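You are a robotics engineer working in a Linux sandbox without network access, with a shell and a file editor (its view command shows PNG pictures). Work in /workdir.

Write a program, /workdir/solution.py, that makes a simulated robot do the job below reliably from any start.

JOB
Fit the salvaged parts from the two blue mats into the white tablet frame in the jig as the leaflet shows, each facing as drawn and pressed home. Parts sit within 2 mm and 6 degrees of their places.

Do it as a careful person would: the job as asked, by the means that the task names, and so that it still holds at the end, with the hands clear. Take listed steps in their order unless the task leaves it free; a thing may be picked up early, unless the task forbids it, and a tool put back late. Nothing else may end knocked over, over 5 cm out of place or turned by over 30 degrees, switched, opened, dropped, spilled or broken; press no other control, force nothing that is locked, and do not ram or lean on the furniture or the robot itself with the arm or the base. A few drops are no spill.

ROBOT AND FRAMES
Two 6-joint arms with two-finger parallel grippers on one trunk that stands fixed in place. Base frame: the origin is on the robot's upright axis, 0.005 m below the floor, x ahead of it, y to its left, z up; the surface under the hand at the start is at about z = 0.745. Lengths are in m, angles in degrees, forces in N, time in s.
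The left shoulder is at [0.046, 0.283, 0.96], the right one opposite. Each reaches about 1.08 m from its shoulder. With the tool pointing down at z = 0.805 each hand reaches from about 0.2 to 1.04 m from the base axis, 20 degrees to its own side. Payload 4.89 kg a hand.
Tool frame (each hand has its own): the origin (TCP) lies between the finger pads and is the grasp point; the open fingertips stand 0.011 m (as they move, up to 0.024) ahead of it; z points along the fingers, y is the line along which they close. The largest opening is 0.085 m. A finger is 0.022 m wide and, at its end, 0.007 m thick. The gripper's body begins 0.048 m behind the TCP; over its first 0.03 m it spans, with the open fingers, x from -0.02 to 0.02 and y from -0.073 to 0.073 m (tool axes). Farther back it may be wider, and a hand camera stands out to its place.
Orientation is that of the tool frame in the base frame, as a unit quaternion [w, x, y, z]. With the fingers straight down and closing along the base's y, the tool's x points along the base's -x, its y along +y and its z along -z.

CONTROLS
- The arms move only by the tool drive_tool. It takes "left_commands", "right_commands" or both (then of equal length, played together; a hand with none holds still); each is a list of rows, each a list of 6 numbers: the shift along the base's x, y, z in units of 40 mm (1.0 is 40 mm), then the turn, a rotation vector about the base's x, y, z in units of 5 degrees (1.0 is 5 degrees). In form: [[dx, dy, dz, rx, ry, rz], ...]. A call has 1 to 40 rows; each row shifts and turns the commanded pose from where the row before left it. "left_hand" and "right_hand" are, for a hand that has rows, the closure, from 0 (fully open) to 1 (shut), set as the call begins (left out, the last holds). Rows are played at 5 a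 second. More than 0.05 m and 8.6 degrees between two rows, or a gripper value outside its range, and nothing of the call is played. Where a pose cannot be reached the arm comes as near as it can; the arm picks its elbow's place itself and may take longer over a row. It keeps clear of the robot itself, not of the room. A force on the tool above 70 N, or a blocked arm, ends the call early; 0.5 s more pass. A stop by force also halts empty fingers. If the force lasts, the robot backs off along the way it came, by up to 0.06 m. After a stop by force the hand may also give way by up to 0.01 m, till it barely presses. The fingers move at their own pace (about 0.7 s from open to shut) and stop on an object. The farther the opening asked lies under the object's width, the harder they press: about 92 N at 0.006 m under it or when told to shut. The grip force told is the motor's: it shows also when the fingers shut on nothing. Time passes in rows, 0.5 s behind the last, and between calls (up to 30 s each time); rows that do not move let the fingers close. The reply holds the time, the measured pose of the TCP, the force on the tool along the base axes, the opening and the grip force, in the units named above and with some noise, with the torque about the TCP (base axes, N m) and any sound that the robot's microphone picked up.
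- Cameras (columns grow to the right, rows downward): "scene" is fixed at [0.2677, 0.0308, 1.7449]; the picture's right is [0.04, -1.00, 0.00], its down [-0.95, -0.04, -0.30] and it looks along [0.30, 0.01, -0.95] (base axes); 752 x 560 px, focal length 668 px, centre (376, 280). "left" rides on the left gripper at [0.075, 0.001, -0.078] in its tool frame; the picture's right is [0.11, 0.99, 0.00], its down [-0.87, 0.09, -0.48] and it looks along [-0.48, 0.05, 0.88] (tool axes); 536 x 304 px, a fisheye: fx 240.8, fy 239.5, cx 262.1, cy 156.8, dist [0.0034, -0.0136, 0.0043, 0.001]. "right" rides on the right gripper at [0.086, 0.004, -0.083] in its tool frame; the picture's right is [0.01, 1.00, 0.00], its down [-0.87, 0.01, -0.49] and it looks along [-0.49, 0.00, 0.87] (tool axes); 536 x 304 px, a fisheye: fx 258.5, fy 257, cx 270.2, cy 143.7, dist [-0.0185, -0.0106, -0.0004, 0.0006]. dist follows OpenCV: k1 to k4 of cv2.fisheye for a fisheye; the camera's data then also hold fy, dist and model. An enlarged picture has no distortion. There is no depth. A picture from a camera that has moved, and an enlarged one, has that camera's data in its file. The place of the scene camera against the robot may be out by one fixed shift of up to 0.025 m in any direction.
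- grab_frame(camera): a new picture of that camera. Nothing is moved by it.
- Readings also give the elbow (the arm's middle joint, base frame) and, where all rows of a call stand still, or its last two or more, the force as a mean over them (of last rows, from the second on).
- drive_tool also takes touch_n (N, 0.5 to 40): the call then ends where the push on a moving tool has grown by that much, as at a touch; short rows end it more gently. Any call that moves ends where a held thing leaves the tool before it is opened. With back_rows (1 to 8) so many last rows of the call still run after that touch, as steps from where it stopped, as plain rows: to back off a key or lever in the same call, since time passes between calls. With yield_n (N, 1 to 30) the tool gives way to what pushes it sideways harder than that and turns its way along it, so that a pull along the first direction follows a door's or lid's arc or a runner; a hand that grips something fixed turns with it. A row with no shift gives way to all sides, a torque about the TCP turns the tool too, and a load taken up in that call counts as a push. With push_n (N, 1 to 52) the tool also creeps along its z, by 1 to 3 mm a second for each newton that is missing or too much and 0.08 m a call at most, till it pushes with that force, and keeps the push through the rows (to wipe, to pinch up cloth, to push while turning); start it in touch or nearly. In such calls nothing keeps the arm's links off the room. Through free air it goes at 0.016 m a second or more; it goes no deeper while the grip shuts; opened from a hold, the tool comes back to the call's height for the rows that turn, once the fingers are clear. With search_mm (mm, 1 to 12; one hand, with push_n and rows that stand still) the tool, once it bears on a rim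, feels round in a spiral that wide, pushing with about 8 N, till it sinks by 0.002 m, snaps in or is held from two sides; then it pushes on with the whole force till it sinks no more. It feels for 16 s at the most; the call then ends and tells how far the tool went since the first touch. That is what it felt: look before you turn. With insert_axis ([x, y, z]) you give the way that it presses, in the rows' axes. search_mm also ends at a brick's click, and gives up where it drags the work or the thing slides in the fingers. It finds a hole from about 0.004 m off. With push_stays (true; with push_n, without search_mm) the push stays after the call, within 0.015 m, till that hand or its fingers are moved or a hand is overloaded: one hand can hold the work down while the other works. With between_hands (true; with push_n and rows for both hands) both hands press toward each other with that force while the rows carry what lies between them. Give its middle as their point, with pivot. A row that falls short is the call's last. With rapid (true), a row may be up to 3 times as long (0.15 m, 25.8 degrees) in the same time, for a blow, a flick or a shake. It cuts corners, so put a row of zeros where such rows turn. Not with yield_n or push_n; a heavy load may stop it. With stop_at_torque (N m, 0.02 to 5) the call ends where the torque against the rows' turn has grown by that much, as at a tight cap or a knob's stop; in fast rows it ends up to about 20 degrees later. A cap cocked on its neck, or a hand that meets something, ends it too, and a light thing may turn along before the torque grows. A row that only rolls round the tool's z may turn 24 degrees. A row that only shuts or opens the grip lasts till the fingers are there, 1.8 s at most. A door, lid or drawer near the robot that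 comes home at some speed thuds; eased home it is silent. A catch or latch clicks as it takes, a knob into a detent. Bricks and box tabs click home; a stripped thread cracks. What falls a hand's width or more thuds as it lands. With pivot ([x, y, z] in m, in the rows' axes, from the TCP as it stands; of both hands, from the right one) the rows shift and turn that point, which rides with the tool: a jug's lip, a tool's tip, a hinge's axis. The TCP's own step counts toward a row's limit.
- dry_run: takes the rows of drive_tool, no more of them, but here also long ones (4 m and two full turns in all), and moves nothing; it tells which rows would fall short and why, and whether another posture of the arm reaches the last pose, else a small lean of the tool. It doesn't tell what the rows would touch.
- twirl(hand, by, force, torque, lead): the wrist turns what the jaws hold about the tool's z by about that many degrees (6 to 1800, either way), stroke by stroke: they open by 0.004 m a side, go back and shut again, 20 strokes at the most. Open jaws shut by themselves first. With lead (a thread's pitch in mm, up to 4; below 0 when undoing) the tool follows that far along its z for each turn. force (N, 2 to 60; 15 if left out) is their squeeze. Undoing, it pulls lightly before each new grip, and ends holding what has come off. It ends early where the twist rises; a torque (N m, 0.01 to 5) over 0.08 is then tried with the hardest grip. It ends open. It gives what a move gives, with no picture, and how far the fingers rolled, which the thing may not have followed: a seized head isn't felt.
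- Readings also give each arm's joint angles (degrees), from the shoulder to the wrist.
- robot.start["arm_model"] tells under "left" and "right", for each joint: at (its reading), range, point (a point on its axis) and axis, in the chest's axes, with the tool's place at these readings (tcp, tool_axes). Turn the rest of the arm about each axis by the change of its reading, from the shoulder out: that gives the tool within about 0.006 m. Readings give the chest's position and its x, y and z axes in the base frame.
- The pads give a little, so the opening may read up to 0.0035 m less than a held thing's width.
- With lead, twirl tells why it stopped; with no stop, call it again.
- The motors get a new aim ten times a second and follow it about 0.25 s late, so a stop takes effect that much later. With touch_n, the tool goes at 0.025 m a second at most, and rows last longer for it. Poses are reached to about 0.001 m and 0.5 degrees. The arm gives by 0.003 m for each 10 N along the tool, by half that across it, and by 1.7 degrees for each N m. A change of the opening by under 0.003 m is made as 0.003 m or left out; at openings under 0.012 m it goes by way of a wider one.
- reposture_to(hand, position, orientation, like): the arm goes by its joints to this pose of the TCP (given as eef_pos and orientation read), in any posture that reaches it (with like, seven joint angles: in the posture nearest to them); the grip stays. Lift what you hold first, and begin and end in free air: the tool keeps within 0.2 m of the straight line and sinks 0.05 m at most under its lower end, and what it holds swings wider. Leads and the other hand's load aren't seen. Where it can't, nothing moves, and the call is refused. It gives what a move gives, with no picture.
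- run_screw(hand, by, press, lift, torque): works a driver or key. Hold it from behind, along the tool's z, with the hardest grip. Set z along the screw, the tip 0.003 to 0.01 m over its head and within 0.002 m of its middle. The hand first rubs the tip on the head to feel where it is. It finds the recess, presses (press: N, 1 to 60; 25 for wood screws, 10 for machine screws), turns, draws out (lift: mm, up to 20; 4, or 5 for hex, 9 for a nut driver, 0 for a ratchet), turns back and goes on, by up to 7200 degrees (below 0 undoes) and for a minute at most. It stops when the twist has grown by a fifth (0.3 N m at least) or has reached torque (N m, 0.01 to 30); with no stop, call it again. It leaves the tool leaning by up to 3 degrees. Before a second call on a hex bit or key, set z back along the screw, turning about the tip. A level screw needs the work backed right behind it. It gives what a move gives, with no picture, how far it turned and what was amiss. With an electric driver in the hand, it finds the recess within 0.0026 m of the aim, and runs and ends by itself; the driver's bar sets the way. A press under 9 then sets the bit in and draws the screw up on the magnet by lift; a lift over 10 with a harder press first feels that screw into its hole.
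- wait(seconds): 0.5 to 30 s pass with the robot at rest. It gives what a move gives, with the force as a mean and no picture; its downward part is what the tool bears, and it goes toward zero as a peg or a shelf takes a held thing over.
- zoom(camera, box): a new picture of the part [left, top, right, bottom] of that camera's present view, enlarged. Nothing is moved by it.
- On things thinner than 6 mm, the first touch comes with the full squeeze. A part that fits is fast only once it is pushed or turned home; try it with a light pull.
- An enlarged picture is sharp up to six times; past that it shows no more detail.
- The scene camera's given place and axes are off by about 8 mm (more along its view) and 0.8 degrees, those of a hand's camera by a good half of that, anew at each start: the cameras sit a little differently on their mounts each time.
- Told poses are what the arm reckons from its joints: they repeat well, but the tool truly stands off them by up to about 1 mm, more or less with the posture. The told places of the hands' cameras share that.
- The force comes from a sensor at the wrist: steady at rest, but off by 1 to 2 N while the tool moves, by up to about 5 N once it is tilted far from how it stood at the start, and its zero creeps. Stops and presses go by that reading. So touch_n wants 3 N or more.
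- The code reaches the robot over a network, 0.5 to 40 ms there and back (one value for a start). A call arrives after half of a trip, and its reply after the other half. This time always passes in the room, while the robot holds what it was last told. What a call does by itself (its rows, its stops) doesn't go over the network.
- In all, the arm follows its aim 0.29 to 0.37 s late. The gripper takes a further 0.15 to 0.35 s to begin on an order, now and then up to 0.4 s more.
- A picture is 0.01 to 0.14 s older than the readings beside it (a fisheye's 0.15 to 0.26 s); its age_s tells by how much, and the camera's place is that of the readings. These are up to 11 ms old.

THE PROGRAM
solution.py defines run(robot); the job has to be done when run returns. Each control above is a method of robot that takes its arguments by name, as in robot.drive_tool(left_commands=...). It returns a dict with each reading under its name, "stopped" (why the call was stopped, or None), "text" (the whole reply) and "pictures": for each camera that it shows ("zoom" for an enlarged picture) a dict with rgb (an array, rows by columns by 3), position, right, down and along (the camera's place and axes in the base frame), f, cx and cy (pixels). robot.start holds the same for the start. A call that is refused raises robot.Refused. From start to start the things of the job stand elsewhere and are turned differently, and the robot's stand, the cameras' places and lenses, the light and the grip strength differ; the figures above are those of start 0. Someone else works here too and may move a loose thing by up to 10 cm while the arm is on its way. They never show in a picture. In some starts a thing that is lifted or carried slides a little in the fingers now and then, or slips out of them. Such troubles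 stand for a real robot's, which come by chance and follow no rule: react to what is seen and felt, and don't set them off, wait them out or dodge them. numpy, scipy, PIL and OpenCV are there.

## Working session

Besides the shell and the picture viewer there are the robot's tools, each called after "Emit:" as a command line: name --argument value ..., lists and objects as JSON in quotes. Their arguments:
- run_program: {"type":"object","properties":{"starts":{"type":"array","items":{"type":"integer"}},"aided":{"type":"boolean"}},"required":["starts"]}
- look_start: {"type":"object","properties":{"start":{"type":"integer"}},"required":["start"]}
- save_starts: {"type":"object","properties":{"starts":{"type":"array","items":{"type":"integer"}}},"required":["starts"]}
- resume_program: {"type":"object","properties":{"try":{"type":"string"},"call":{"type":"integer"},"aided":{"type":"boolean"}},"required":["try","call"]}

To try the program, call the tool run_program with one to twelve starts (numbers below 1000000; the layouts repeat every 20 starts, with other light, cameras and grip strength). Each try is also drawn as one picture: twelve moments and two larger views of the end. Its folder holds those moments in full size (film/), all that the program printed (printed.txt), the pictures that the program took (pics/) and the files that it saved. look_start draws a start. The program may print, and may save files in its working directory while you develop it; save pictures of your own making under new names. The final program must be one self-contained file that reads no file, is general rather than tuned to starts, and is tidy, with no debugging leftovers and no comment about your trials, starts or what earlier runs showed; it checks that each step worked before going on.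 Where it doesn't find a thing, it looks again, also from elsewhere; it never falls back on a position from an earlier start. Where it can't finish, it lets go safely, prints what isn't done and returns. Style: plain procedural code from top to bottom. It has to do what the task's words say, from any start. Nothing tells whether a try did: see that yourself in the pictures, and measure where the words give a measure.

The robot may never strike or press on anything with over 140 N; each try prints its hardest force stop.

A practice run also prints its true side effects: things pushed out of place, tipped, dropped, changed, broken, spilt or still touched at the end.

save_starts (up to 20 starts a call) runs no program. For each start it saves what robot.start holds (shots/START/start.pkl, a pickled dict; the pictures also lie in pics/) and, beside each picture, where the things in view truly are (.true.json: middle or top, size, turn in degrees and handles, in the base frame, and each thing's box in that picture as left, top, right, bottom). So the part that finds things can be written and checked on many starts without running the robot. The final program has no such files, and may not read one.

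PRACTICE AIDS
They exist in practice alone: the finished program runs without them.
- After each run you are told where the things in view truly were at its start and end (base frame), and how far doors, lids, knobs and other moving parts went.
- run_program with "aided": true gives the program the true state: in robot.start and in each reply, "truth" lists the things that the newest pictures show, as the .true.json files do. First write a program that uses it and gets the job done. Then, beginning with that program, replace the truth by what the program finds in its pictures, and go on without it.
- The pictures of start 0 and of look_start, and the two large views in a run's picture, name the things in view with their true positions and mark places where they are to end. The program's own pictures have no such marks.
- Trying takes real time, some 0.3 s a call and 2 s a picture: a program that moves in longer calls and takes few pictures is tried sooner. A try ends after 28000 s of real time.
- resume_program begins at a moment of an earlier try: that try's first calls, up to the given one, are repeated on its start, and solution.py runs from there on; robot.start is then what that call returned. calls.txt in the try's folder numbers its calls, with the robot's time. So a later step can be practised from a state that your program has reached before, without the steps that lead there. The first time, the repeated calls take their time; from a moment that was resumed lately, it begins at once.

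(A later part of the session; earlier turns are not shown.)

View /tmp/v.png

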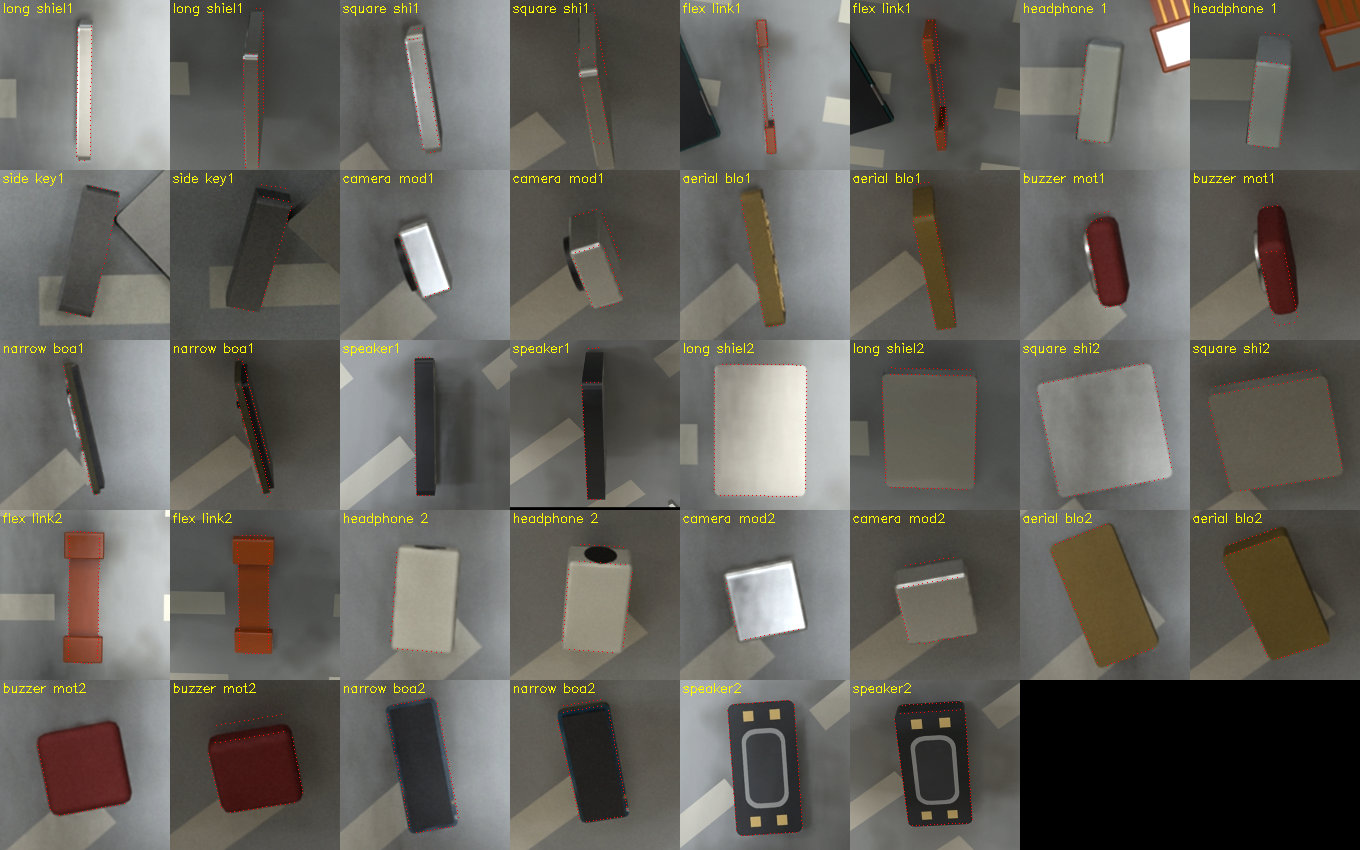

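```bash
cd /workdir/dev && ls && cat build.sh && cat s1_models.py
```

```text
L5.pkl
PP.pkl
PW.pkl
base.py
build.sh
devtail.py
e1.py
e2.py
e3.py
e4.py
fit2.py
fitframe.py
frame0.pkl
geo.py
off.py
old
parts1.py
parts2.py
q.py
s1_models.py
s2_vision.py
s3_robot.py
s4_survey.py
s5_task.py
seats.py
show.sh
sm.py
sm7.py
t1.py
t10.py
t2.py
t3.py
t4.py
t5.py
t6.py
t7.py
t8.py
t9.py
tr.py
viz.py
x1.py
x2.py
x3.py
x4.py
x5.py
x6.py
x7.py
#!/bin/bash
# build.sh piece...   (dev build)
cd /workdir/dev; (cat s1_models.py; echo; echo; cat s2_vision.py s3_robot.py "$@" devtail.py) > ../solution.py; python3 -m py_compile ../solution.py
"""Fit the salvaged parts from the two blue mats into the tablet frame, in the leaflet's order.

Lengths are in mm and angles in degrees. A pose is a 4 x 4 matrix into the base frame.
"""
import itertools
from types import SimpleNamespace

import cv2
import numpy as np
from scipy.optimize import least_squares
from scipy.spatial.transform import Rotation

# ---------------------------------------------------------------- what the things look like

WHITE, BEIGE, STEEL, SILVER = (200, 200, 196), (165, 163, 142), (128, 130, 134), (175, 175, 170)
GREY, DARK, BLACK = (125, 122, 120), (62, 62, 64), (45, 45, 47)
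GOLD, BRASS, YELLOW, ORANGE = (195, 155, 70), (130, 105, 52), (205, 155, 45), (175, 98, 58)
RED, GREEN, TEAL, NAVY, LENS = (115, 40, 38), (55, 110, 62), (45, 105, 112), (45, 72, 100), (25, 30, 65)
CREAM, GILT = (185, 183, 162), (190, 150, 70)
SHINY = (SILVER, GILT)


def mirrored(x, y, dx, dy, *rest):
    """The same patch at x +- dx and y +- dy."""
    return [(x + a, y + b, *rest) for a in {-dx, dx} for b in {-dy, dy}]


# A drawing lists patches (x, y, width, length, corner radius, height, colour) in painting order,
# the outline first, facing as in the leaflet's view from above. The true size is measured.
DRAWINGS = {
    "frame": [
        (0, 0, 246, 168, 10, 0, WHITE), (-0.6, 19.08, 160.9, 113.9, 1, 0, STEEL),
        *[(x, y, 48.1, 8.15, 0, 0, CREAM) for x in (-41, 41) for y in (-12, 20, 52)],
        (-13, -57, 120, 28, 7, 0, BEIGE), (82, -57, 40, 20, 6, 0, BEIGE),
        (-102, -16, 20, 40, 6, 0, BEIGE), (104, -8, 20, 40, 6, 0, BEIGE),
        (-103, -61, 16, 9.6, 4, 0, BEIGE), (-93, 30, 12, 24, 4.5, 0, BEIGE),
        (-99, 66, 11, 11, 4, 0, BEIGE), (96, 68, 26, 10, 4, 0, BEIGE), (104, 38, 13, 13, 4.5, 0, BEIGE),
        (88.86, -35.9, 7.65, 7.65, 1, 0, DARK), (-114.56, 17.93, 2.6, 11.95, 0, 0, DARK),
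        (-112.04, -43.9, 5.65, 3.68, 0, 0, DARK)],
    "main board": [
        (0, 0, 120, 28, 1, 1.6, GREEN), (33.25, 2.6, 11.8, 5.7, 0, 2.4, SILVER),
        (27, -5.5, 12.2, 5.7, 0, 2.4, SILVER), (39.1, -6.6, 5, 4.3, 0, 2.4, SILVER),
        *mirrored(-38, 0, 11.9, 7.9, 5.4, 5.4, 0, 3.8, WHITE),
        *mirrored(0, 0, 7.9, 7.9, 5.4, 5.4, 0, 3.8, WHITE),
        *mirrored(51, 0, 3.7, 5.7, 3.8, 3.8, 0, 3.8, WHITE),
        (-38, 0, 26.8, 18.8, 0, 2.8, GOLD), (-38, 0, 25.2, 17.2, 0, 2.8, DARK),
        (0, 0, 18.8, 18.8, 0, 2.8, GOLD), (0, 0, 17.2, 17.2, 0, 2.8, DARK), (51, 0, 8, 12, 0, 2.8, WHITE)],
    "charging board": [
        (0, 0, 40, 20, 1, 1.6, TEAL),
        *[(x, y, size, size, size / 2, 1.6, colour) for size, colour in ((3.6, GOLD), (1.7, BLACK))
          for x, y in ((12.4, 7.3), (-12.4, 7.3), (-12.4, -7.3))],
        (-0.8, -3.1, 10.2, 4.9, 0, 2.5, DARK), (8.5, -6.6, 8.4, 6.6, 1, 2.5, SILVER), (-12, 0, 8, 12, 0, 2.8, WHITE)],
    "long shield can": [(0, 0, 26, 18, 1, 2.6, SILVER)],
    "square shield can": [(0, 0, 18, 18, 1, 2.6, SILVER)],
    "flex link": [
        (0, 0, 40, 9, 0, 2.4, ORANGE), *mirrored(0, 0, 16, 0, 8, 12, 0, 2.9, ORANGE),
        *mirrored(0, 0, 16, 0, 6.1, 10.1, 0, 3, SILVER)],
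    "headphone jack": [
        (0, 0, 16, 9.5, 0.5, 5.25, WHITE), (-6.4, 0, 2.8, 8.4, 0, 5.3, BLACK),
        *[(x, 0, 1.5, 8, 0, 5.3, GOLD) for x in (-2, 2, 5.5)]],
    "side key": [(0, 0, 4.2, 21, 1.2, 5.4, GREY)],
    "camera module": [(0, 0, 10.6, 10.6, 0.3, 4.9, SILVER), (0, 0, 8.8, 8.8, 4.4, 6, BLACK),
                      (0, 0, 4.4, 4.4, 2.2, 6.2, LENS)],
    "aerial block": [
        (0, 0, 12, 24, 1, 3.6, BRASS), (-3.5, 0.5, 2.1, 20, 0, 3.6, GILT), (0, 0, 2.1, 21, 0, 3.6, GILT),
        (3.5, -0.5, 2.1, 20, 0, 3.6, GILT), (-1.75, 9.5, 5.6, 2, 0, 3.6, GILT), (1.75, -9.5, 5.6, 2, 0, 3.6, GILT)],
    "buzzer motor": [(0, 0, 13, 13, 1.5, 3.6, RED), (0, 0, 10, 10, 5, 5.25, SILVER)],
    "narrow board": [
        (0, 0, 26, 10, 1, 1.5, NAVY), (-2.7, -1.2, 9.6, 4.4, 0, 2.4, SILVER),
        (-3.65, 3, 1.4, 2.3, 0, 1.9, GOLD), (8, 0, 6, 6, 0, 2.65, WHITE)],
    "speaker": [
        (0, 0, 20, 40, 2, 5, BLACK), *mirrored(0, 0, 4, 16, 3.1, 3.1, 0, 5, GOLD),
        (0, 0, 13.1, 24, 4, 5, GREY), (0, 0, 10.6, 21.1, 3, 5, DARK)],
    "battery": [
        (0, 0, 56, 100, 2, 4, WHITE), (0, 5, 46, 70, 1, 4, DARK), (0, -45, 56, 10, 0, 4, YELLOW),
        *mirrored(0, -45.5, 12, 0, 6, 5, 0, 4, (225, 195, 110))],
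}

TOP, SIDE, BACK = range(3)


def faces_of(name):
    """Drawings of a part with its top up, on its side (the top toward +y) and on its back."""
    drawing = DRAWINGS[name]
    _, _, width, depth, _, body, colour = drawing[0]
    short, long = sorted((width, depth))
    height = max(patch[5] for patch in drawing)
    if long > 60:
        return [drawing]
    return [drawing, [(0, (body - height) / 2, long, body, 0, short, colour)], [(0, 0, long, short, 1, height, colour)]]
```

```bash
cd /workdir/dev && cat s2_vision.py
```

```text
# ---------------------------------------------------------------- geometry

inverse = np.linalg.inv
length = np.linalg.norm


def pose_of(position=(0, 0, 0), yaw=0, pitch=0, roll=0):
    pose = np.eye(4)
    pose[:3, :3] = Rotation.from_euler("ZYX", [yaw, pitch, roll], degrees=True).as_matrix()
    pose[:3, 3] = position
    return pose


def nudged(pose, change):
    """The pose shifted and turned in its own axes by (x, y, z, yaw, pitch, roll)."""
    return pose @ pose_of(change[:3], *change[3:6])


def angles_of(pose):
    return Rotation.from_matrix(pose[:3, :3]).as_euler("ZYX", degrees=True)


def raised(pose, height):
    return pose_of((0, 0, height)) @ pose


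def level(pose, height=0):
    return pose_of(pose[:3, 3] + (0, 0, height), angles_of(pose)[0])


def turn_between(pose, other):
    return Rotation.from_matrix(other[:3, :3] @ pose[:3, :3].T).as_rotvec(degrees=True)


def carry(pose, points):
    return np.asarray(points, float) @ pose[:3, :3].T + pose[:3, 3]


def wrapped(angle, period=360):
    return (angle + period / 2) % period - period / 2


def tip_reach(opening):
    """How far the fingertips stand ahead of the TCP: they swing on links."""
    return np.sqrt(57.15 ** 2 - (opening / 2 - 6) ** 2) - 33.15


def outside_by(patch, points):
    """Signed distance of the points from a patch's border."""
    x, y, width, depth, radius = patch[:5]
    gap = np.abs(points[..., :2] - (x, y)) - (width / 2 - radius, depth / 2 - radius)
    return length(np.maximum(gap, 0), axis=-1) + np.minimum(gap.max(axis=-1), 0) - radius


def patch_at(shapes, points):
    """Index of the patch that shows at each point, -1 for none."""
    index = np.full(len(points), -1)
    for i, shape in enumerate(shapes):
        index[outside_by(shape, points) < 0] = i
    return index


def border_of(shape, spacing):
    """Points on a patch's border, and the outward normals there."""
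    x, y, width, depth, radius, height = shape
    if np.isclose(2 * radius, width):
        turn = np.linspace(0, 2 * np.pi, int(np.pi * width / spacing) + 4, endpoint=False)
        normals = np.c_[np.cos(turn), np.sin(turn), 0 * turn]
        return (x, y, height) + radius * normals, normals
    points, normals = [], []
    for nx, ny in ((1, 0), (-1, 0), (0, 1), (0, -1)):
        half = max((depth if nx else width) / 2 - max(radius, 0.5), 0)
        count = int(2 * half / spacing) + 1
        for along in ((np.arange(count) + 0.5) / count * 2 - 1) * half:
            points.append((x + nx * width / 2 + ny * along, y + ny * depth / 2 + nx * along, height))
            normals.append((nx, ny, 0))
    return np.array(points), np.array(normals, float)


def build_model(drawing, scale):
    """A drawing as edge points (with normal, colour step and drop) and as coloured spots."""
    shapes = np.array([patch[:6] for patch in drawing], float) * scale
    colours = np.array([patch[6] for patch in drawing], float)
    shiny = np.array([patch[6] in SHINY for patch in drawing])
    size = 2 * (np.abs(shapes[:, :2]) + shapes[:, 2:4] / 2).max(axis=0)
    spacing = np.clip(size.max() / 70, 0.4, 1.5)
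    edges = []
    for i, shape in enumerate(shapes):
        points, normals = border_of(shape, spacing)
        inner, outer = patch_at(shapes, points - 0.1 * normals), patch_at(shapes, points + 0.3 * normals)
        drop = shape[5] - np.where(outer < 0, 0, shapes[outer, 5])
        step = np.where(outer[:, None] < 0, 0, colours[i] - colours[outer])
        keep = (inner == i) & (outer < i) & (drop >= 0) & np.where(outer < 0, drop > 0, step.any(axis=1))
        step /= np.maximum(length(step, axis=1, keepdims=True), 1)
        step[shiny[i] | shiny[outer]] = 0
        edges.append(np.c_[points, normals, step, drop][keep])
    feet = edges[0] * (1, 1, 0, 1, 1, 1, 0, 0, 0, -1)
    edges = np.vstack(edges + [feet])
    spots = np.array(list(itertools.product(np.linspace(-0.46, 0.46, 24), repeat=2))) * size
    owner = patch_at(shapes, spots)
    spots, owner = np.c_[spots, shapes[owner, 5]][owner >= 0], owner[owner >= 0]
    corners = np.array([(-1, -1, 0), (1, -1, 0), (1, 1, 0), (-1, 1, 0)]) * np.r_[size / 2, 0]
    return SimpleNamespace(size=size, height=shapes[:, 5].max(), corners=corners, spacing=spacing,
                           points=edges[:, :3], normals=edges[:, 3:6], steps=edges[:, 6:9], drops=edges[:, 9],
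                           spots=spots, colours=colours[owner])


# ---------------------------------------------------------------- seeing

LIKELY, SURE = 0.45, 0.8


def to_pixels(lens, camera, points):
    local = carry(inverse(camera), points)
    flat = local[..., :2] / np.maximum(local[..., 2:], 1e-3)
    if lens.get("model") == "fisheye":
        radius = np.maximum(length(flat, axis=-1, keepdims=True), 1e-9)
        angle = np.arctan(radius)
        flat = flat / radius * angle * np.polyval([*lens["dist"][::-1], 1], angle ** 2)
    return flat * (lens["f"], lens.get("fy", lens["f"])) + (lens["cx"] - 0.5, lens["cy"] - 0.5)


def colours_at(view, points):
    """The picture's colours at a two-dimensional array of points."""
    pixels = to_pixels(view.lens, view.camera, points).astype(np.float32)
    return cv2.remap(view.image, pixels, None, cv2.INTER_LINEAR, borderMode=cv2.BORDER_REPLICATE)


def pixel_size(view, point):
    return length(point - view.camera[:3, 3]) / view.lens["f"]


def in_sight(view, points):
    """Which points are in the picture and not behind one of the view's blocking boxes."""
    pixels = to_pixels(view.lens, view.camera, points)
    seen = ((pixels > 3) & (pixels < np.array(view.image.shape[1::-1]) - 4)).all(axis=-1)
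    for pose, low, high in view.blockers:
        eye = carry(inverse(pose), view.camera[:3, 3])
        ray = carry(inverse(pose), points) - eye + 1e-9
        a, b = (np.array(low) - eye) / ray, (np.array(high) - eye) / ray
        enter, leave = np.minimum(a, b).max(axis=-1), np.maximum(a, b).min(axis=-1)
        seen &= (enter > leave) | (enter > 1) | (leave < 0)
    return seen


def gripper_boxes(tool, opening):
    """The fingers and the body as boxes in the hand's upright axes."""
    tip, inner = -tip_reach(opening), opening / 2
    boxes = [(tool, (-22, -inner - 45, tip + 40), (22, -inner + 2, 120)),
             (tool, (-22, inner - 2, tip + 40), (22, inner + 45, 120)), (tool, (-38, -45, 45), (38, 45, 150))]
    for side in (-1, 1):
        boxes.append((tool, (-11.5, side * (inner + 0.3), tip), (11.5, side * (inner + 9), tip + 42)))
        boxes.append((tool, (-9, side * (inner + 7), tip + 1), (9, side * (inner + 20), tip + 42)))
    return boxes


def without(view, things):
    """The view with what lies behind these (model, pose) pairs counted as hidden."""
    boxes = [(pose, (*(-model.size / 2 - 1.5), -2), (*(model.size / 2 + 1.5), model.height + 0.5))
             for model, pose in things]
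    return SimpleNamespace(**{**vars(view), "blockers": view.blockers + boxes})


def clean_edges(view, model, pose):
    """The edge points that show clearly, and the room round each up to the other edge of its side face."""
    to_eye = carry(inverse(pose), view.camera[:3, 3]) - model.points
    face = np.abs(model.drops) * (to_eye * model.normals).sum(axis=1) / to_eye[:, 2]
    clear = (face > 1) | (face < 0.25) & (model.drops >= 0)
    index = np.flatnonzero(in_sight(view, carry(pose, model.points)) & clear)
    return index, np.where(face > 1, face / 2, np.inf)[index]


def measure_edges(view, model, pose, span):
    """Seek each edge within the span: the indices found, where they are, and how many were sought."""
    index, room = clean_edges(view, model, pose)
    if not len(index):
        return index, np.zeros((0, 3)), 0
    points, normals, steps = model.points[index], model.normals[index], model.steps[index]
    pixel = pixel_size(view, pose[:3, 3])
    count = max(int(2 * span / pixel), 4)
    offsets = np.arange(-count, count + 1) * pixel / 2
    lines = points[:, None] + offsets[:, None] * normals[:, None]
    sideways = np.cross(normals, (0, 0, model.spacing))[:, None]
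    profile = np.mean([colours_at(view, carry(pose, lines + k * sideways)) for k in np.linspace(-0.5, 0.5, 5)], axis=0)
    slope = cv2.Sobel(cv2.GaussianBlur(profile, (7, 1), 1.2), -1, 1, 0, ksize=1)
    slope /= profile.mean(axis=(1, 2), keepdims=True) + 30
    strength = np.where(steps.any(axis=1)[:, None], -(slope * steps[:, None]).sum(axis=2), length(slope, axis=2))
    before, middle, after = strength[:, :-2], strength[:, 1:-1], strength[:, 2:]
    peaks = np.where((middle > before) & (middle >= after) & (middle > 0.025), middle, 0)
    away = offsets[1:-1] / np.minimum(room, offsets[-1])[:, None]
    peaks *= np.exp(-away ** 2) * (np.abs(away) < 1)
    best = peaks.argmax(axis=1)
    at = np.arange(len(index)), best
    bend = np.minimum(before[at] - 2 * middle[at] + after[at], -1e-9)
    offset = offsets[best + 1] + pixel / 4 * (before[at] - after[at]) / bend
    found = peaks[at] > 0
    return index[found], carry(pose, points + offset[:, None] * normals)[found], len(index)


def edge_errors(model, pose, eye, index, seen, scale=1.0):
    """How far the lines of sight through the seen points pass from the model's edges."""
    back = inverse(pose)
    eye = carry(back, eye)
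    rays, points = carry(back, seen) - eye, model.points[index] * scale
    hits = eye + rays * ((points[:, 2] - eye[2]) / rays[:, 2])[:, None]
    return ((hits - points) * model.normals[index]).sum(axis=1)


def softened(errors, width):
    """Errors for a least-squares fit in which those beyond the width hardly count."""
    return np.sign(errors) * np.sqrt(np.log1p((errors / width) ** 2))


def fit_pose(views, model, guess, freedom, spans=(1.5, 0.8, 0.5)):
    """Fit the model's edges to the views. Freedom tells how far each of the six values may be out.

    Returns the pose and the share of the edges that were seen where it has them.
    """
    freedom, change, share = np.array(freedom, float), np.zeros(6), 0.0
    for span in spans:
        found = [(view.camera[:3, 3], *measure_edges(view, model, nudged(guess, change * freedom), span))
                 for view in views]
        if sum(len(index) for _, index, _, _ in found) < 12:
            return guess, 0.0

        def errors(change):
            pose = nudged(guess, change * freedom)
            return np.concatenate([edge_errors(model, pose, eye, index, seen) for eye, index, seen, _ in found])

        change = least_squares(lambda c: np.r_[0.4 * softened(errors(c), span / 4), c], change,
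                               x_scale="jac", ftol=1e-4).x
        near = max(0.25, 0.7 * max(pixel_size(view, guess[:3, 3]) for view in views))
        share = np.sum(np.abs(errors(change)) < near) / sum(sought for *_, sought in found)
    return nudged(guess, change * freedom), share


def colour_error(view, model, pose):
    """How unlike the drawing's colours those at this pose are; brightness counts little."""
    spots = carry(pose, model.spots)
    seen = in_sight(view, spots)
    if seen.mean() < 0.3:
        return np.inf
    ratio = np.log((colours_at(view, spots[None, seen])[0] + 25) / (model.colours[seen] + 25))
    light = ratio.mean(axis=1)
    tint = length(ratio - light[:, None], axis=1).mean()
    return tint + 0.3 * np.abs(light - np.median(light)).mean() + 0.5 * max(abs(np.median(light)) - 0.35, 0)


def ground_grid(centre, radius, cell):
    """A level square of points round the centre; rows run along y, columns along x."""
    steps = np.arange(-int(radius / cell), int(radius / cell) + 1) * cell
    x, y = np.meshgrid(steps, steps)
    return np.dstack([x, y, 0 * x]) + centre


def edge_features(view, grid, cell):
    """For each cell the direction of the brightness step, and the line of any colour step."""
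    shrink = cell / pixel_size(view, grid.mean(axis=(0, 1)))
    smooth = SimpleNamespace(**{**vars(view), "image": cv2.GaussianBlur(view.image, (0, 0), 0.4 * shrink)})
    image = np.log(colours_at(smooth, grid) + 30)
    gx, gy = cv2.Sobel(image, -1, 1, 0) / 8, cv2.Sobel(image, -1, 0, 1) / 8
    power = (gx ** 2 + gy ** 2).mean(axis=2)
    power = (power + cv2.GaussianBlur(power, (0, 0), 1.5)) / 2 + 0.025 ** 2
    features = np.dstack([gx.mean(axis=2) / np.sqrt(power), gy.mean(axis=2) / np.sqrt(power),
                          (gx ** 2 - gy ** 2).mean(axis=2) / power, (2 * gx * gy).mean(axis=2) / power])
    return (features * in_sight(view, grid)[..., None]).astype(np.float32)


def candidates(view, model, guess, radius, turn=180, count=4):
    """The level poses within the radius and turn of the guess whose edges match best."""
    centre, eye = guess[:3, 3], view.camera[:3, 3]
    reach = length(model.size) / 2
    cell = max(np.clip(reach / 45, 0.35, 2.5), 0.8 * pixel_size(view, centre), radius / 300)
    half = int((reach + model.height) / cell) + 2
    grid = ground_grid(centre, radius + (half + 1) * cell, cell)
    features = edge_features(view, grid, cell)
    yaws = angles_of(guess)[0] + np.linspace(-turn, turn, 2 * int(np.radians(turn) * reach / cell / 2.5) + 3)
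    sign = np.where(np.abs(model.steps.sum(axis=1)) > 1.5, -np.sign(model.steps.sum(axis=1)), 0)
    best, best_yaw, upper = -np.inf, 0, model.drops >= 0
    for yaw in yaws:
        pose = pose_of(centre, yaw)
        rays = carry(pose, model.points) - eye
        cells = (eye + rays * ((centre[2] - eye[2]) / rays[:, 2:]) - centre) / cell + half
        column, row = np.clip(np.rint(cells[:, :2]).astype(int), 0, 2 * half).T
        nx, ny, _ = pose[:3, :3] @ model.normals.T
        template = np.zeros((2 * half + 1, 2 * half + 1, 4), np.float32)
        wanted = np.c_[sign * nx, sign * ny, (sign == 0) * (nx ** 2 - ny ** 2), (sign == 0) * 2 * nx * ny]
        np.add.at(template, (row[upper], column[upper]), wanted[upper])
        score = cv2.matchTemplate(features, template, cv2.TM_CCORR) / upper.sum()
        best_yaw, best = np.where(score > best, yaw, best_yaw), np.maximum(score, best)
    places, poses = grid[half:-half, half:-half], []
    for _ in range(count):
        at = np.unravel_index(best.argmax(), best.shape)
        if best[at] > 0.15:
            poses.append(pose_of(places[at], best_yaw[at]))
        best[length(places - places[at], axis=2) < max(0.3 * model.size.min(), 2)] = 0
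    return poses


def recognise(view, model, guess, radius, turn=180, heights=(0,)):
    """How well (up to 1) and where the thing shows best within the radius and turn of the guess."""
    best = 0.0, guess
    for height in heights:
        poses = candidates(view, model, raised(guess, height), radius, turn)
        if poses and turn == 180:
            poses.append(nudged(poses[0], (0, 0, 0, 180)))
        for pose in poses:
            pose, share = fit_pose([view], model, pose, (3, 3, 2, 5, 1, 1))
            quality = share - 0.5 * colour_error(view, model, pose)
            if quality > best[0]:
                best = quality, pose
        if best[0] > SURE:
            break
    return best


def triangulate(views, poses, model):
    """The first of the poses, shifted to where the lines of sight to the thing's top cross."""
    top = (0, 0, model.points[model.drops >= 0, 2].mean())
    points = [carry(pose, top) for pose in poses]
    rays = [point - view.camera[:3, 3] for view, point in zip(views, points)]
    across = [np.eye(3) - np.outer(ray, ray) / (ray @ ray) for ray in rays]
    crossing = np.linalg.solve(sum(across), sum(matrix @ point for matrix, point in zip(across, points)))
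    return pose_of(crossing - points[0]) @ poses[0]
```

```bash
cd /workdir/dev && cat s3_robot.py s4_survey.py
```

```text
# ---------------------------------------------------------------- the hands

UPRIGHT = np.diag([-1.0, 1.0, -1.0, 1.0])
STILL = [0.0] * 6
WIDEST = 85.1
TABLE = 745


def read(hand, what):
    return np.array(hand.reply[hand.name + "_" + what])


def opening_of(hand):
    return 1000 * float(read(hand, "gripper_width"))


def hand_pose(hand):
    """The TCP's pose in upright axes: z away from the fingertips, y along the closing, the camera at -x."""
    pose = pose_of(1000 * read(hand, "eef_pos"))
    pose[:3, :3] = Rotation.from_quat(np.roll(read(hand, "orientation"), -1)).as_matrix()
    return pose @ UPRIGHT


def fingertips(hand):
    return carry(hand_pose(hand), (0, 0, -tip_reach(opening_of(hand))))


def holds(hand):
    return opening_of(hand) > 2 and read(hand, "grasp_force") > 6


def told_camera(picture):
    pose = pose_of(1000 * np.array(picture["position"]))
    pose[:3, :3] = Rotation.from_matrix(np.c_[picture["right"], picture["down"], picture["along"]]).as_matrix()
    return pose


def new_hand(robot, name):
    fisheye = robot.start["pictures"][name]
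    axis = 1000 * np.array(robot.start["arm_model"][name]["point"][0][:2])
    hand = SimpleNamespace(robot=robot, name=name, reply=robot.start, fisheye=fisheye, axis=axis, fix=np.eye(4),
                           gain=130 / np.median(fisheye["rgb"]), snapped=False)
    hand.mount = inverse(hand_pose(hand)) @ told_camera(fisheye)
    return hand


def wrist_turn(hand, pose):
    """The direction of the arm at this pose, and how far the hand is turned from it."""
    x, y = pose[:2, 3] - hand.axis
    bearing = np.degrees(np.arctan2(y, x) + np.sign(hand.axis[1]) * np.arcsin(min(133 / np.hypot(x, y), 1)))
    return bearing, wrapped(angles_of(pose)[0] - bearing)


def row(shift=(0, 0, 0), turn=(0, 0, 0)):
    return [float(value) for value in (*np.divide(shift, 40), *np.divide(turn, 5))]


def drive(hand, rows, opening=None, **options):
    if opening is not None:
        options[hand.name + "_hand"] = float(np.clip(1 - opening / WIDEST, 0, 1))
    hand.reply = hand.robot.drive_tool(**{hand.name + "_commands": rows}, **options)
    hand.snapped |= any(line.startswith("heard") and "snap" in line for line in hand.reply["text"].splitlines())
    return hand.reply


def move(hand, goal, opening=None, stride=40):
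    """Go straight to the pose, in the motors' whole steps, turning the way round that the wrist allows."""
    start = hand_pose(hand)
    end = pose_of(start[:3, 3] + np.rint((goal - start)[:3, 3]))
    end[:3, :3] = Rotation.from_rotvec(np.rint(2 * turn_between(start, goal)) / 2, degrees=True).as_matrix() @ start[:3, :3]
    a, b = (np.r_[pose[:3, 3], sum(wrist_turn(hand, pose)), angles_of(pose)[1:]] for pose in (start, end))
    count = int(max(length((b - a)[:3]) / stride, length((b - a)[3:]) / 8)) + 1
    way = [pose_of(values[:3], *values[3:]) for values in np.linspace(a, b, count + 1)]
    rows = [row((q - p)[:3, 3], turn_between(p, q)) for p, q in zip(way, way[1:])] + [STILL] * 2
    for first in range(0, len(rows), 40):
        if drive(hand, rows[first:first + 40], opening)["stopped"]:
            raise RuntimeError("the %s arm was stopped: %s" % (hand.name, hand.reply["stopped"]))


def lower(hand, depth, force=4):
    """Go down slowly by that much at most; tells whether something was touched."""
    return bool(drive(hand, [row((0, 0, -1))] * max(round(depth), 1), touch_n=force)["stopped"])


def rise(hand, height, opening=None):
    count = int(height / 25) + 1
    drive(hand, [row((0, 0, height / count))] * count, opening)


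def point_camera(hand, point, distance, yaw=0, tilt=None, opening=None):
    """Set the hand's camera that far from the point, looking at it; from straight above if no tilt is given."""
    if tilt is None:
        tilt = np.degrees(np.arctan2(hand.mount[0, 2], -hand.mount[2, 2]))
    goal = pose_of(point, yaw, tilt)
    goal[:3, 3] -= goal[:3, :3] @ carry(hand.mount, (0, 0, distance))
    move(hand, goal, opening)


def park(hand):
    place = pose_of((400, 1.2 * hand.axis[1], TABLE + 200))
    if length((hand_pose(hand) - place)[:3, 3]) > 20:
        move(hand, place)


def let_go(hand):
    """Put down whatever the hand holds, right where it is, and get clear of the work."""
    if holds(hand):
        lower(hand, 40) or lower(hand, 40)
        drive(hand, [STILL], opening_of(hand) + 6)
    rise(hand, max(TABLE + 70 - fingertips(hand)[2], 1))


def stitched(pictures):
    """One lens and image from enlarged pictures that were all taken from one place."""
    f = np.median([p["f"] for p in pictures])
    frames = np.array([(np.array([(0, 0), p["rgb"].shape[1::-1]]) - (p["cx"], p["cy"])) * f / p["f"] for p in pictures])
    low, high = frames[:, 0].min(axis=0), frames[:, 1].max(axis=0)
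    image = np.zeros((*np.rint(high - low).astype(int)[::-1], 3), np.uint8)
    for picture, (x, y) in zip(pictures, frames[:, 0] - low):
        k = f / picture["f"]
        cv2.warpAffine(picture["rgb"], np.array([(k, 0, x + (k - 1) / 2), (0, k, y + (k - 1) / 2)]),
                       image.shape[1::-1], image, borderMode=cv2.BORDER_TRANSPARENT)
    return {**pictures[0], "rgb": image, "f": f, "fy": f, "cx": -low[0], "cy": -low[1]}


def look(hand, points=None, tile=300):
    """A view from the hand's camera: all of it, or round the points, enlarged in tiles of at most so many pixels."""
    tool = hand_pose(hand)
    if points is None:
        picture = hand.robot.grab_frame(camera=hand.name)["pictures"][hand.name]
    else:
        pixels = to_pixels(hand.fisheye, tool @ hand.mount @ hand.fix, points)
        size = np.array(hand.fisheye["rgb"].shape[1::-1])
        low = np.clip(pixels.min(axis=0), 0, size - 40)
        high = np.clip(pixels.max(axis=0), low + 40, size)
        counts = np.ceil((high - low) / tile).astype(int)
        overlap = 16
        step = (high - low - overlap) / counts
        boxes = [np.r_[low + step * at, low + step * at + step + overlap] for at in np.ndindex(*counts)]
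        picture = stitched([hand.robot.zoom(camera=hand.name, box=np.rint(box).astype(int).tolist())["pictures"]["zoom"]
                            for box in boxes])
    image = cv2.GaussianBlur((picture["rgb"] * hand.gain).astype(np.float32), (0, 0), 0.6)
    return SimpleNamespace(lens=picture, camera=told_camera(picture) @ hand.fix, image=image,
                           blockers=gripper_boxes(tool, opening_of(hand)))


def around(model, pose, margin):
    """The corners of a thing's outline, widened by the margin."""
    return carry(pose, model.corners + margin * np.sign(model.corners))


# ---------------------------------------------------------------- finding the frame and the parts

def spot_frame(hand):
    """Look over the table from high up till the frame shows; returns its rough pose and scale."""
    for x, y in ((600, 0), (560, 200), (560, -200), (430, 0)):
        guess = pose_of((x, y, TABLE + 12))
        point_camera(hand, guess[:3, 3], 450, 0, 12, WIDEST)
        view = look(hand)
        for scale in (1.0, 0.94, 1.06, 0.88, 1.12):
            model = build_model(DRAWINGS["frame"], scale)
            for pose in candidates(view, model, guess, 300, count=1):
                nearer = look(hand, around(model, pose, 30))
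                pose, share = fit_pose([nearer], model, pose, (9, 9, 30, 5, 0.3, 0.3), (6, 4, 2, 1.5))
                if share > 0.6:
                    eye = nearer.camera[:3, 3]
                    stretch = (guess[2, 3] - eye[2]) / (pose[2, 3] - eye[2])
                    return pose_of(eye + stretch * (pose[:3, 3] - eye), angles_of(pose)[0]), scale * stretch
    raise RuntimeError("the frame is not to be seen")


def sight_frame(view, model, guess, radius, turn):
    """The frame's pose in this view, or None."""
    for height in (0, -8, 8, -16, 16):
        for pose in candidates(view, model, nudged(guess, (0, 0, height)), radius, turn, count=1):
            pose, share = fit_pose([view], model, pose, (9, 9, 15, 3, 2, 2), (5, 3, 2, 1.2))
            if share > 0.6:
                return pose
    return None


def calibrate(hand, frame, scale):
    """From six views of the frame and a touch, find how the hand's camera sits, the frame's pose and its scale."""
    model, sightings, whites = build_model(DRAWINGS["frame"], scale), [], []
    for aside, distance, yaw, tilt in ((0, 320, 0, 0), (0, 220, -85, 0), (80, 220, 0, 0), (0, 220, 85, 0),
                                       (-80, 220, 0, 0), (0, 170, 0, 20)):
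        point_camera(hand, frame[:3, 3] + (0, aside, 0), distance, yaw, tilt, WIDEST)
        view = look(hand, around(model, frame, 15), 600)
        pose = sight_frame(view, model, frame, 30, 4)
        if pose is not None:
            index, seen, _ = measure_edges(view, model, pose, 1.0)
            sightings.append((told_camera(view.lens), index, carry(inverse(view.camera), seen)))
            white = carry(pose, model.spots[(model.colours == WHITE).all(axis=1)])
            whites.append(np.median(colours_at(view, white[None, in_sight(view, white)])[0], axis=0))
    if len(sightings) < 5:
        raise RuntimeError("the %s camera does not see the frame well" % hand.name)

    def errors(values, touches):
        pose, cameras = nudged(frame, values[6:12]), [nudged(told, values[:6]) for told, _, _ in sightings]
        return np.concatenate([edge_errors(model, pose, camera[:3, 3], index, carry(camera, seen), 1 + values[12])
                               for camera, (_, index, seen) in zip(cameras, sightings)]
                              + [np.full(300, carry(inverse(pose), tip)[2]) for tip in touches])

    values = least_squares(errors, np.zeros(13), x_scale="jac", loss="soft_l1", f_scale=0.3, args=([],)).x
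    move(hand, pose_of(nudged(frame, values[6:12])[:3, 3] + (0, 0, tip_reach(0) + 14)), 0)
    if not lower(hand, 28):
        raise RuntimeError("the %s hand does not feel the frame" % hand.name)
    tip = fingertips(hand)
    note("touch", carry(inverse(nudged(frame, values[6:12])), tip))  #DEV
    rise(hand, 60)
    values = least_squares(errors, values, x_scale="jac", loss="soft_l1", f_scale=0.3, args=([tip],)).x
    hand.fix, frame = nudged(np.eye(4), values[:6]), nudged(frame, values[6:12])
    hand.gain = hand.gain / np.median(whites, axis=0) * WHITE
    note("calibrate", hand.name, len(sightings), values[:6], 1000 * scale * (1 + values[12]), frame)  #DEV
    return frame, scale * (1 + values[12])


def find_mats(hand, frame):
    """The corners of the two blue mats."""
    centre, cell = frame[:3, 3] - (0, 0, 10), 3
    grid = ground_grid(centre, 650, cell)
    mask = np.zeros(grid.shape[:2], bool)
    for aside in (0, 150, -150):
        point_camera(hand, centre + (-20, aside, 0), 480, 0, 12, WIDEST)
        view = look(hand)
        red, green, blue = colours_at(view, grid).transpose(2, 0, 1)
        mask |= (blue > 1.3 * red) & (blue > green) & (blue > 40) & in_sight(view, grid)
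        solid = cv2.morphologyEx(mask.astype(np.uint8), cv2.MORPH_OPEN, np.ones((3, 3), np.uint8))
        boxes = [cv2.minAreaRect(outline) for outline in cv2.findContours(solid, cv2.RETR_EXTERNAL, cv2.CHAIN_APPROX_SIMPLE)[0]
                 if cv2.contourArea(outline) * cell ** 2 > 20000]
        mats = [grid[0, 0] + np.c_[cell * cv2.boxPoints(box), np.zeros(4)] for box in boxes]
        if len(mats) >= 2:
            return sorted(mats, key=lambda mat: length(mat.mean(axis=0) - centre))[:2]
    raise RuntimeError("the two blue mats are not to be seen")


def use_hand(job, hand):
    """Get the other hand out of this one's way."""
    for other in job.hands:
        if other is not hand:
            park(other)
    return hand


def survey(job, corners, yaw=0):
    """A sharp view of the area between the corners by the nearer hand, and the area's middle."""
    middle = pose_of((*corners[:, :2].mean(axis=0), job.frame[2, 3] - 3))
    hand = use_hand(job, min(job.hands, key=lambda hand: length(middle[:2, 3] - hand.axis)))
    point_camera(hand, middle[:3, 3], 380, yaw, 12, WIDEST)
    return look(hand, corners, 130), middle


def spot_parts(job):
    """Give each part the place on the mats where it shows best; the richly marked ones choose first."""
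    surveys, taken = [survey(job, mat) for mat in job.mats], []
    keep("survey", views=[v for v, _ in surveys], middles=[m for _, m in surveys], scale=job.scale)  #DEV
    for part in sorted(job.parts, key=lambda part: (len(DRAWINGS[part.name]) == 1, -part.model.size.prod())):
        quality, pose = max((recognise(without(view, taken), part.model, middle, 150) for view, middle in surveys),
                            key=lambda found: found[0])
        note("spot", part.name, quality, pose)  #DEV
        if quality > LIKELY:
            part.pose, part.lost = pose, False
            taken.append((part.model, pose))


def search(job, part, yaw):
    """Seek a missing part round its last place and on the way to its seat, then on and round the mats."""
    places = [(mat.mean(axis=0) + corner) / 2 for mat in job.mats for corner in mat]
    if part.pose is not None:
        places = [*np.linspace(part.pose[:3, 3], job.frame[:3, 3], 3), *places]
    alike = [(other.model, other.pose) for other in job.parts
             if not other.lost and other.name.split()[-1] == part.name.split()[-1]]
    best = LIKELY
    for count, place in enumerate(places, 1):
        view, middle = survey(job, place + [(x, y, 0) for x in (-150, 150) for y in (-150, 150)], yaw)
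        quality, pose = recognise(without(view, alike), part.model, middle, 150, heights=(-8, 2))
        note("search", part.name, place, quality, pose, colour_error(view, part.model, pose))  #DEV
        keep("search " + part.name, views=[view], middle=middle, pose=pose, scale=job.scale)  #DEV
        if quality > best:
            best, part.pose, part.lost = quality, pose, False
        if best > SURE and count >= 3:
            break
    if part.lost:
        raise RuntimeError("the %s is not to be seen" % part.name)
```

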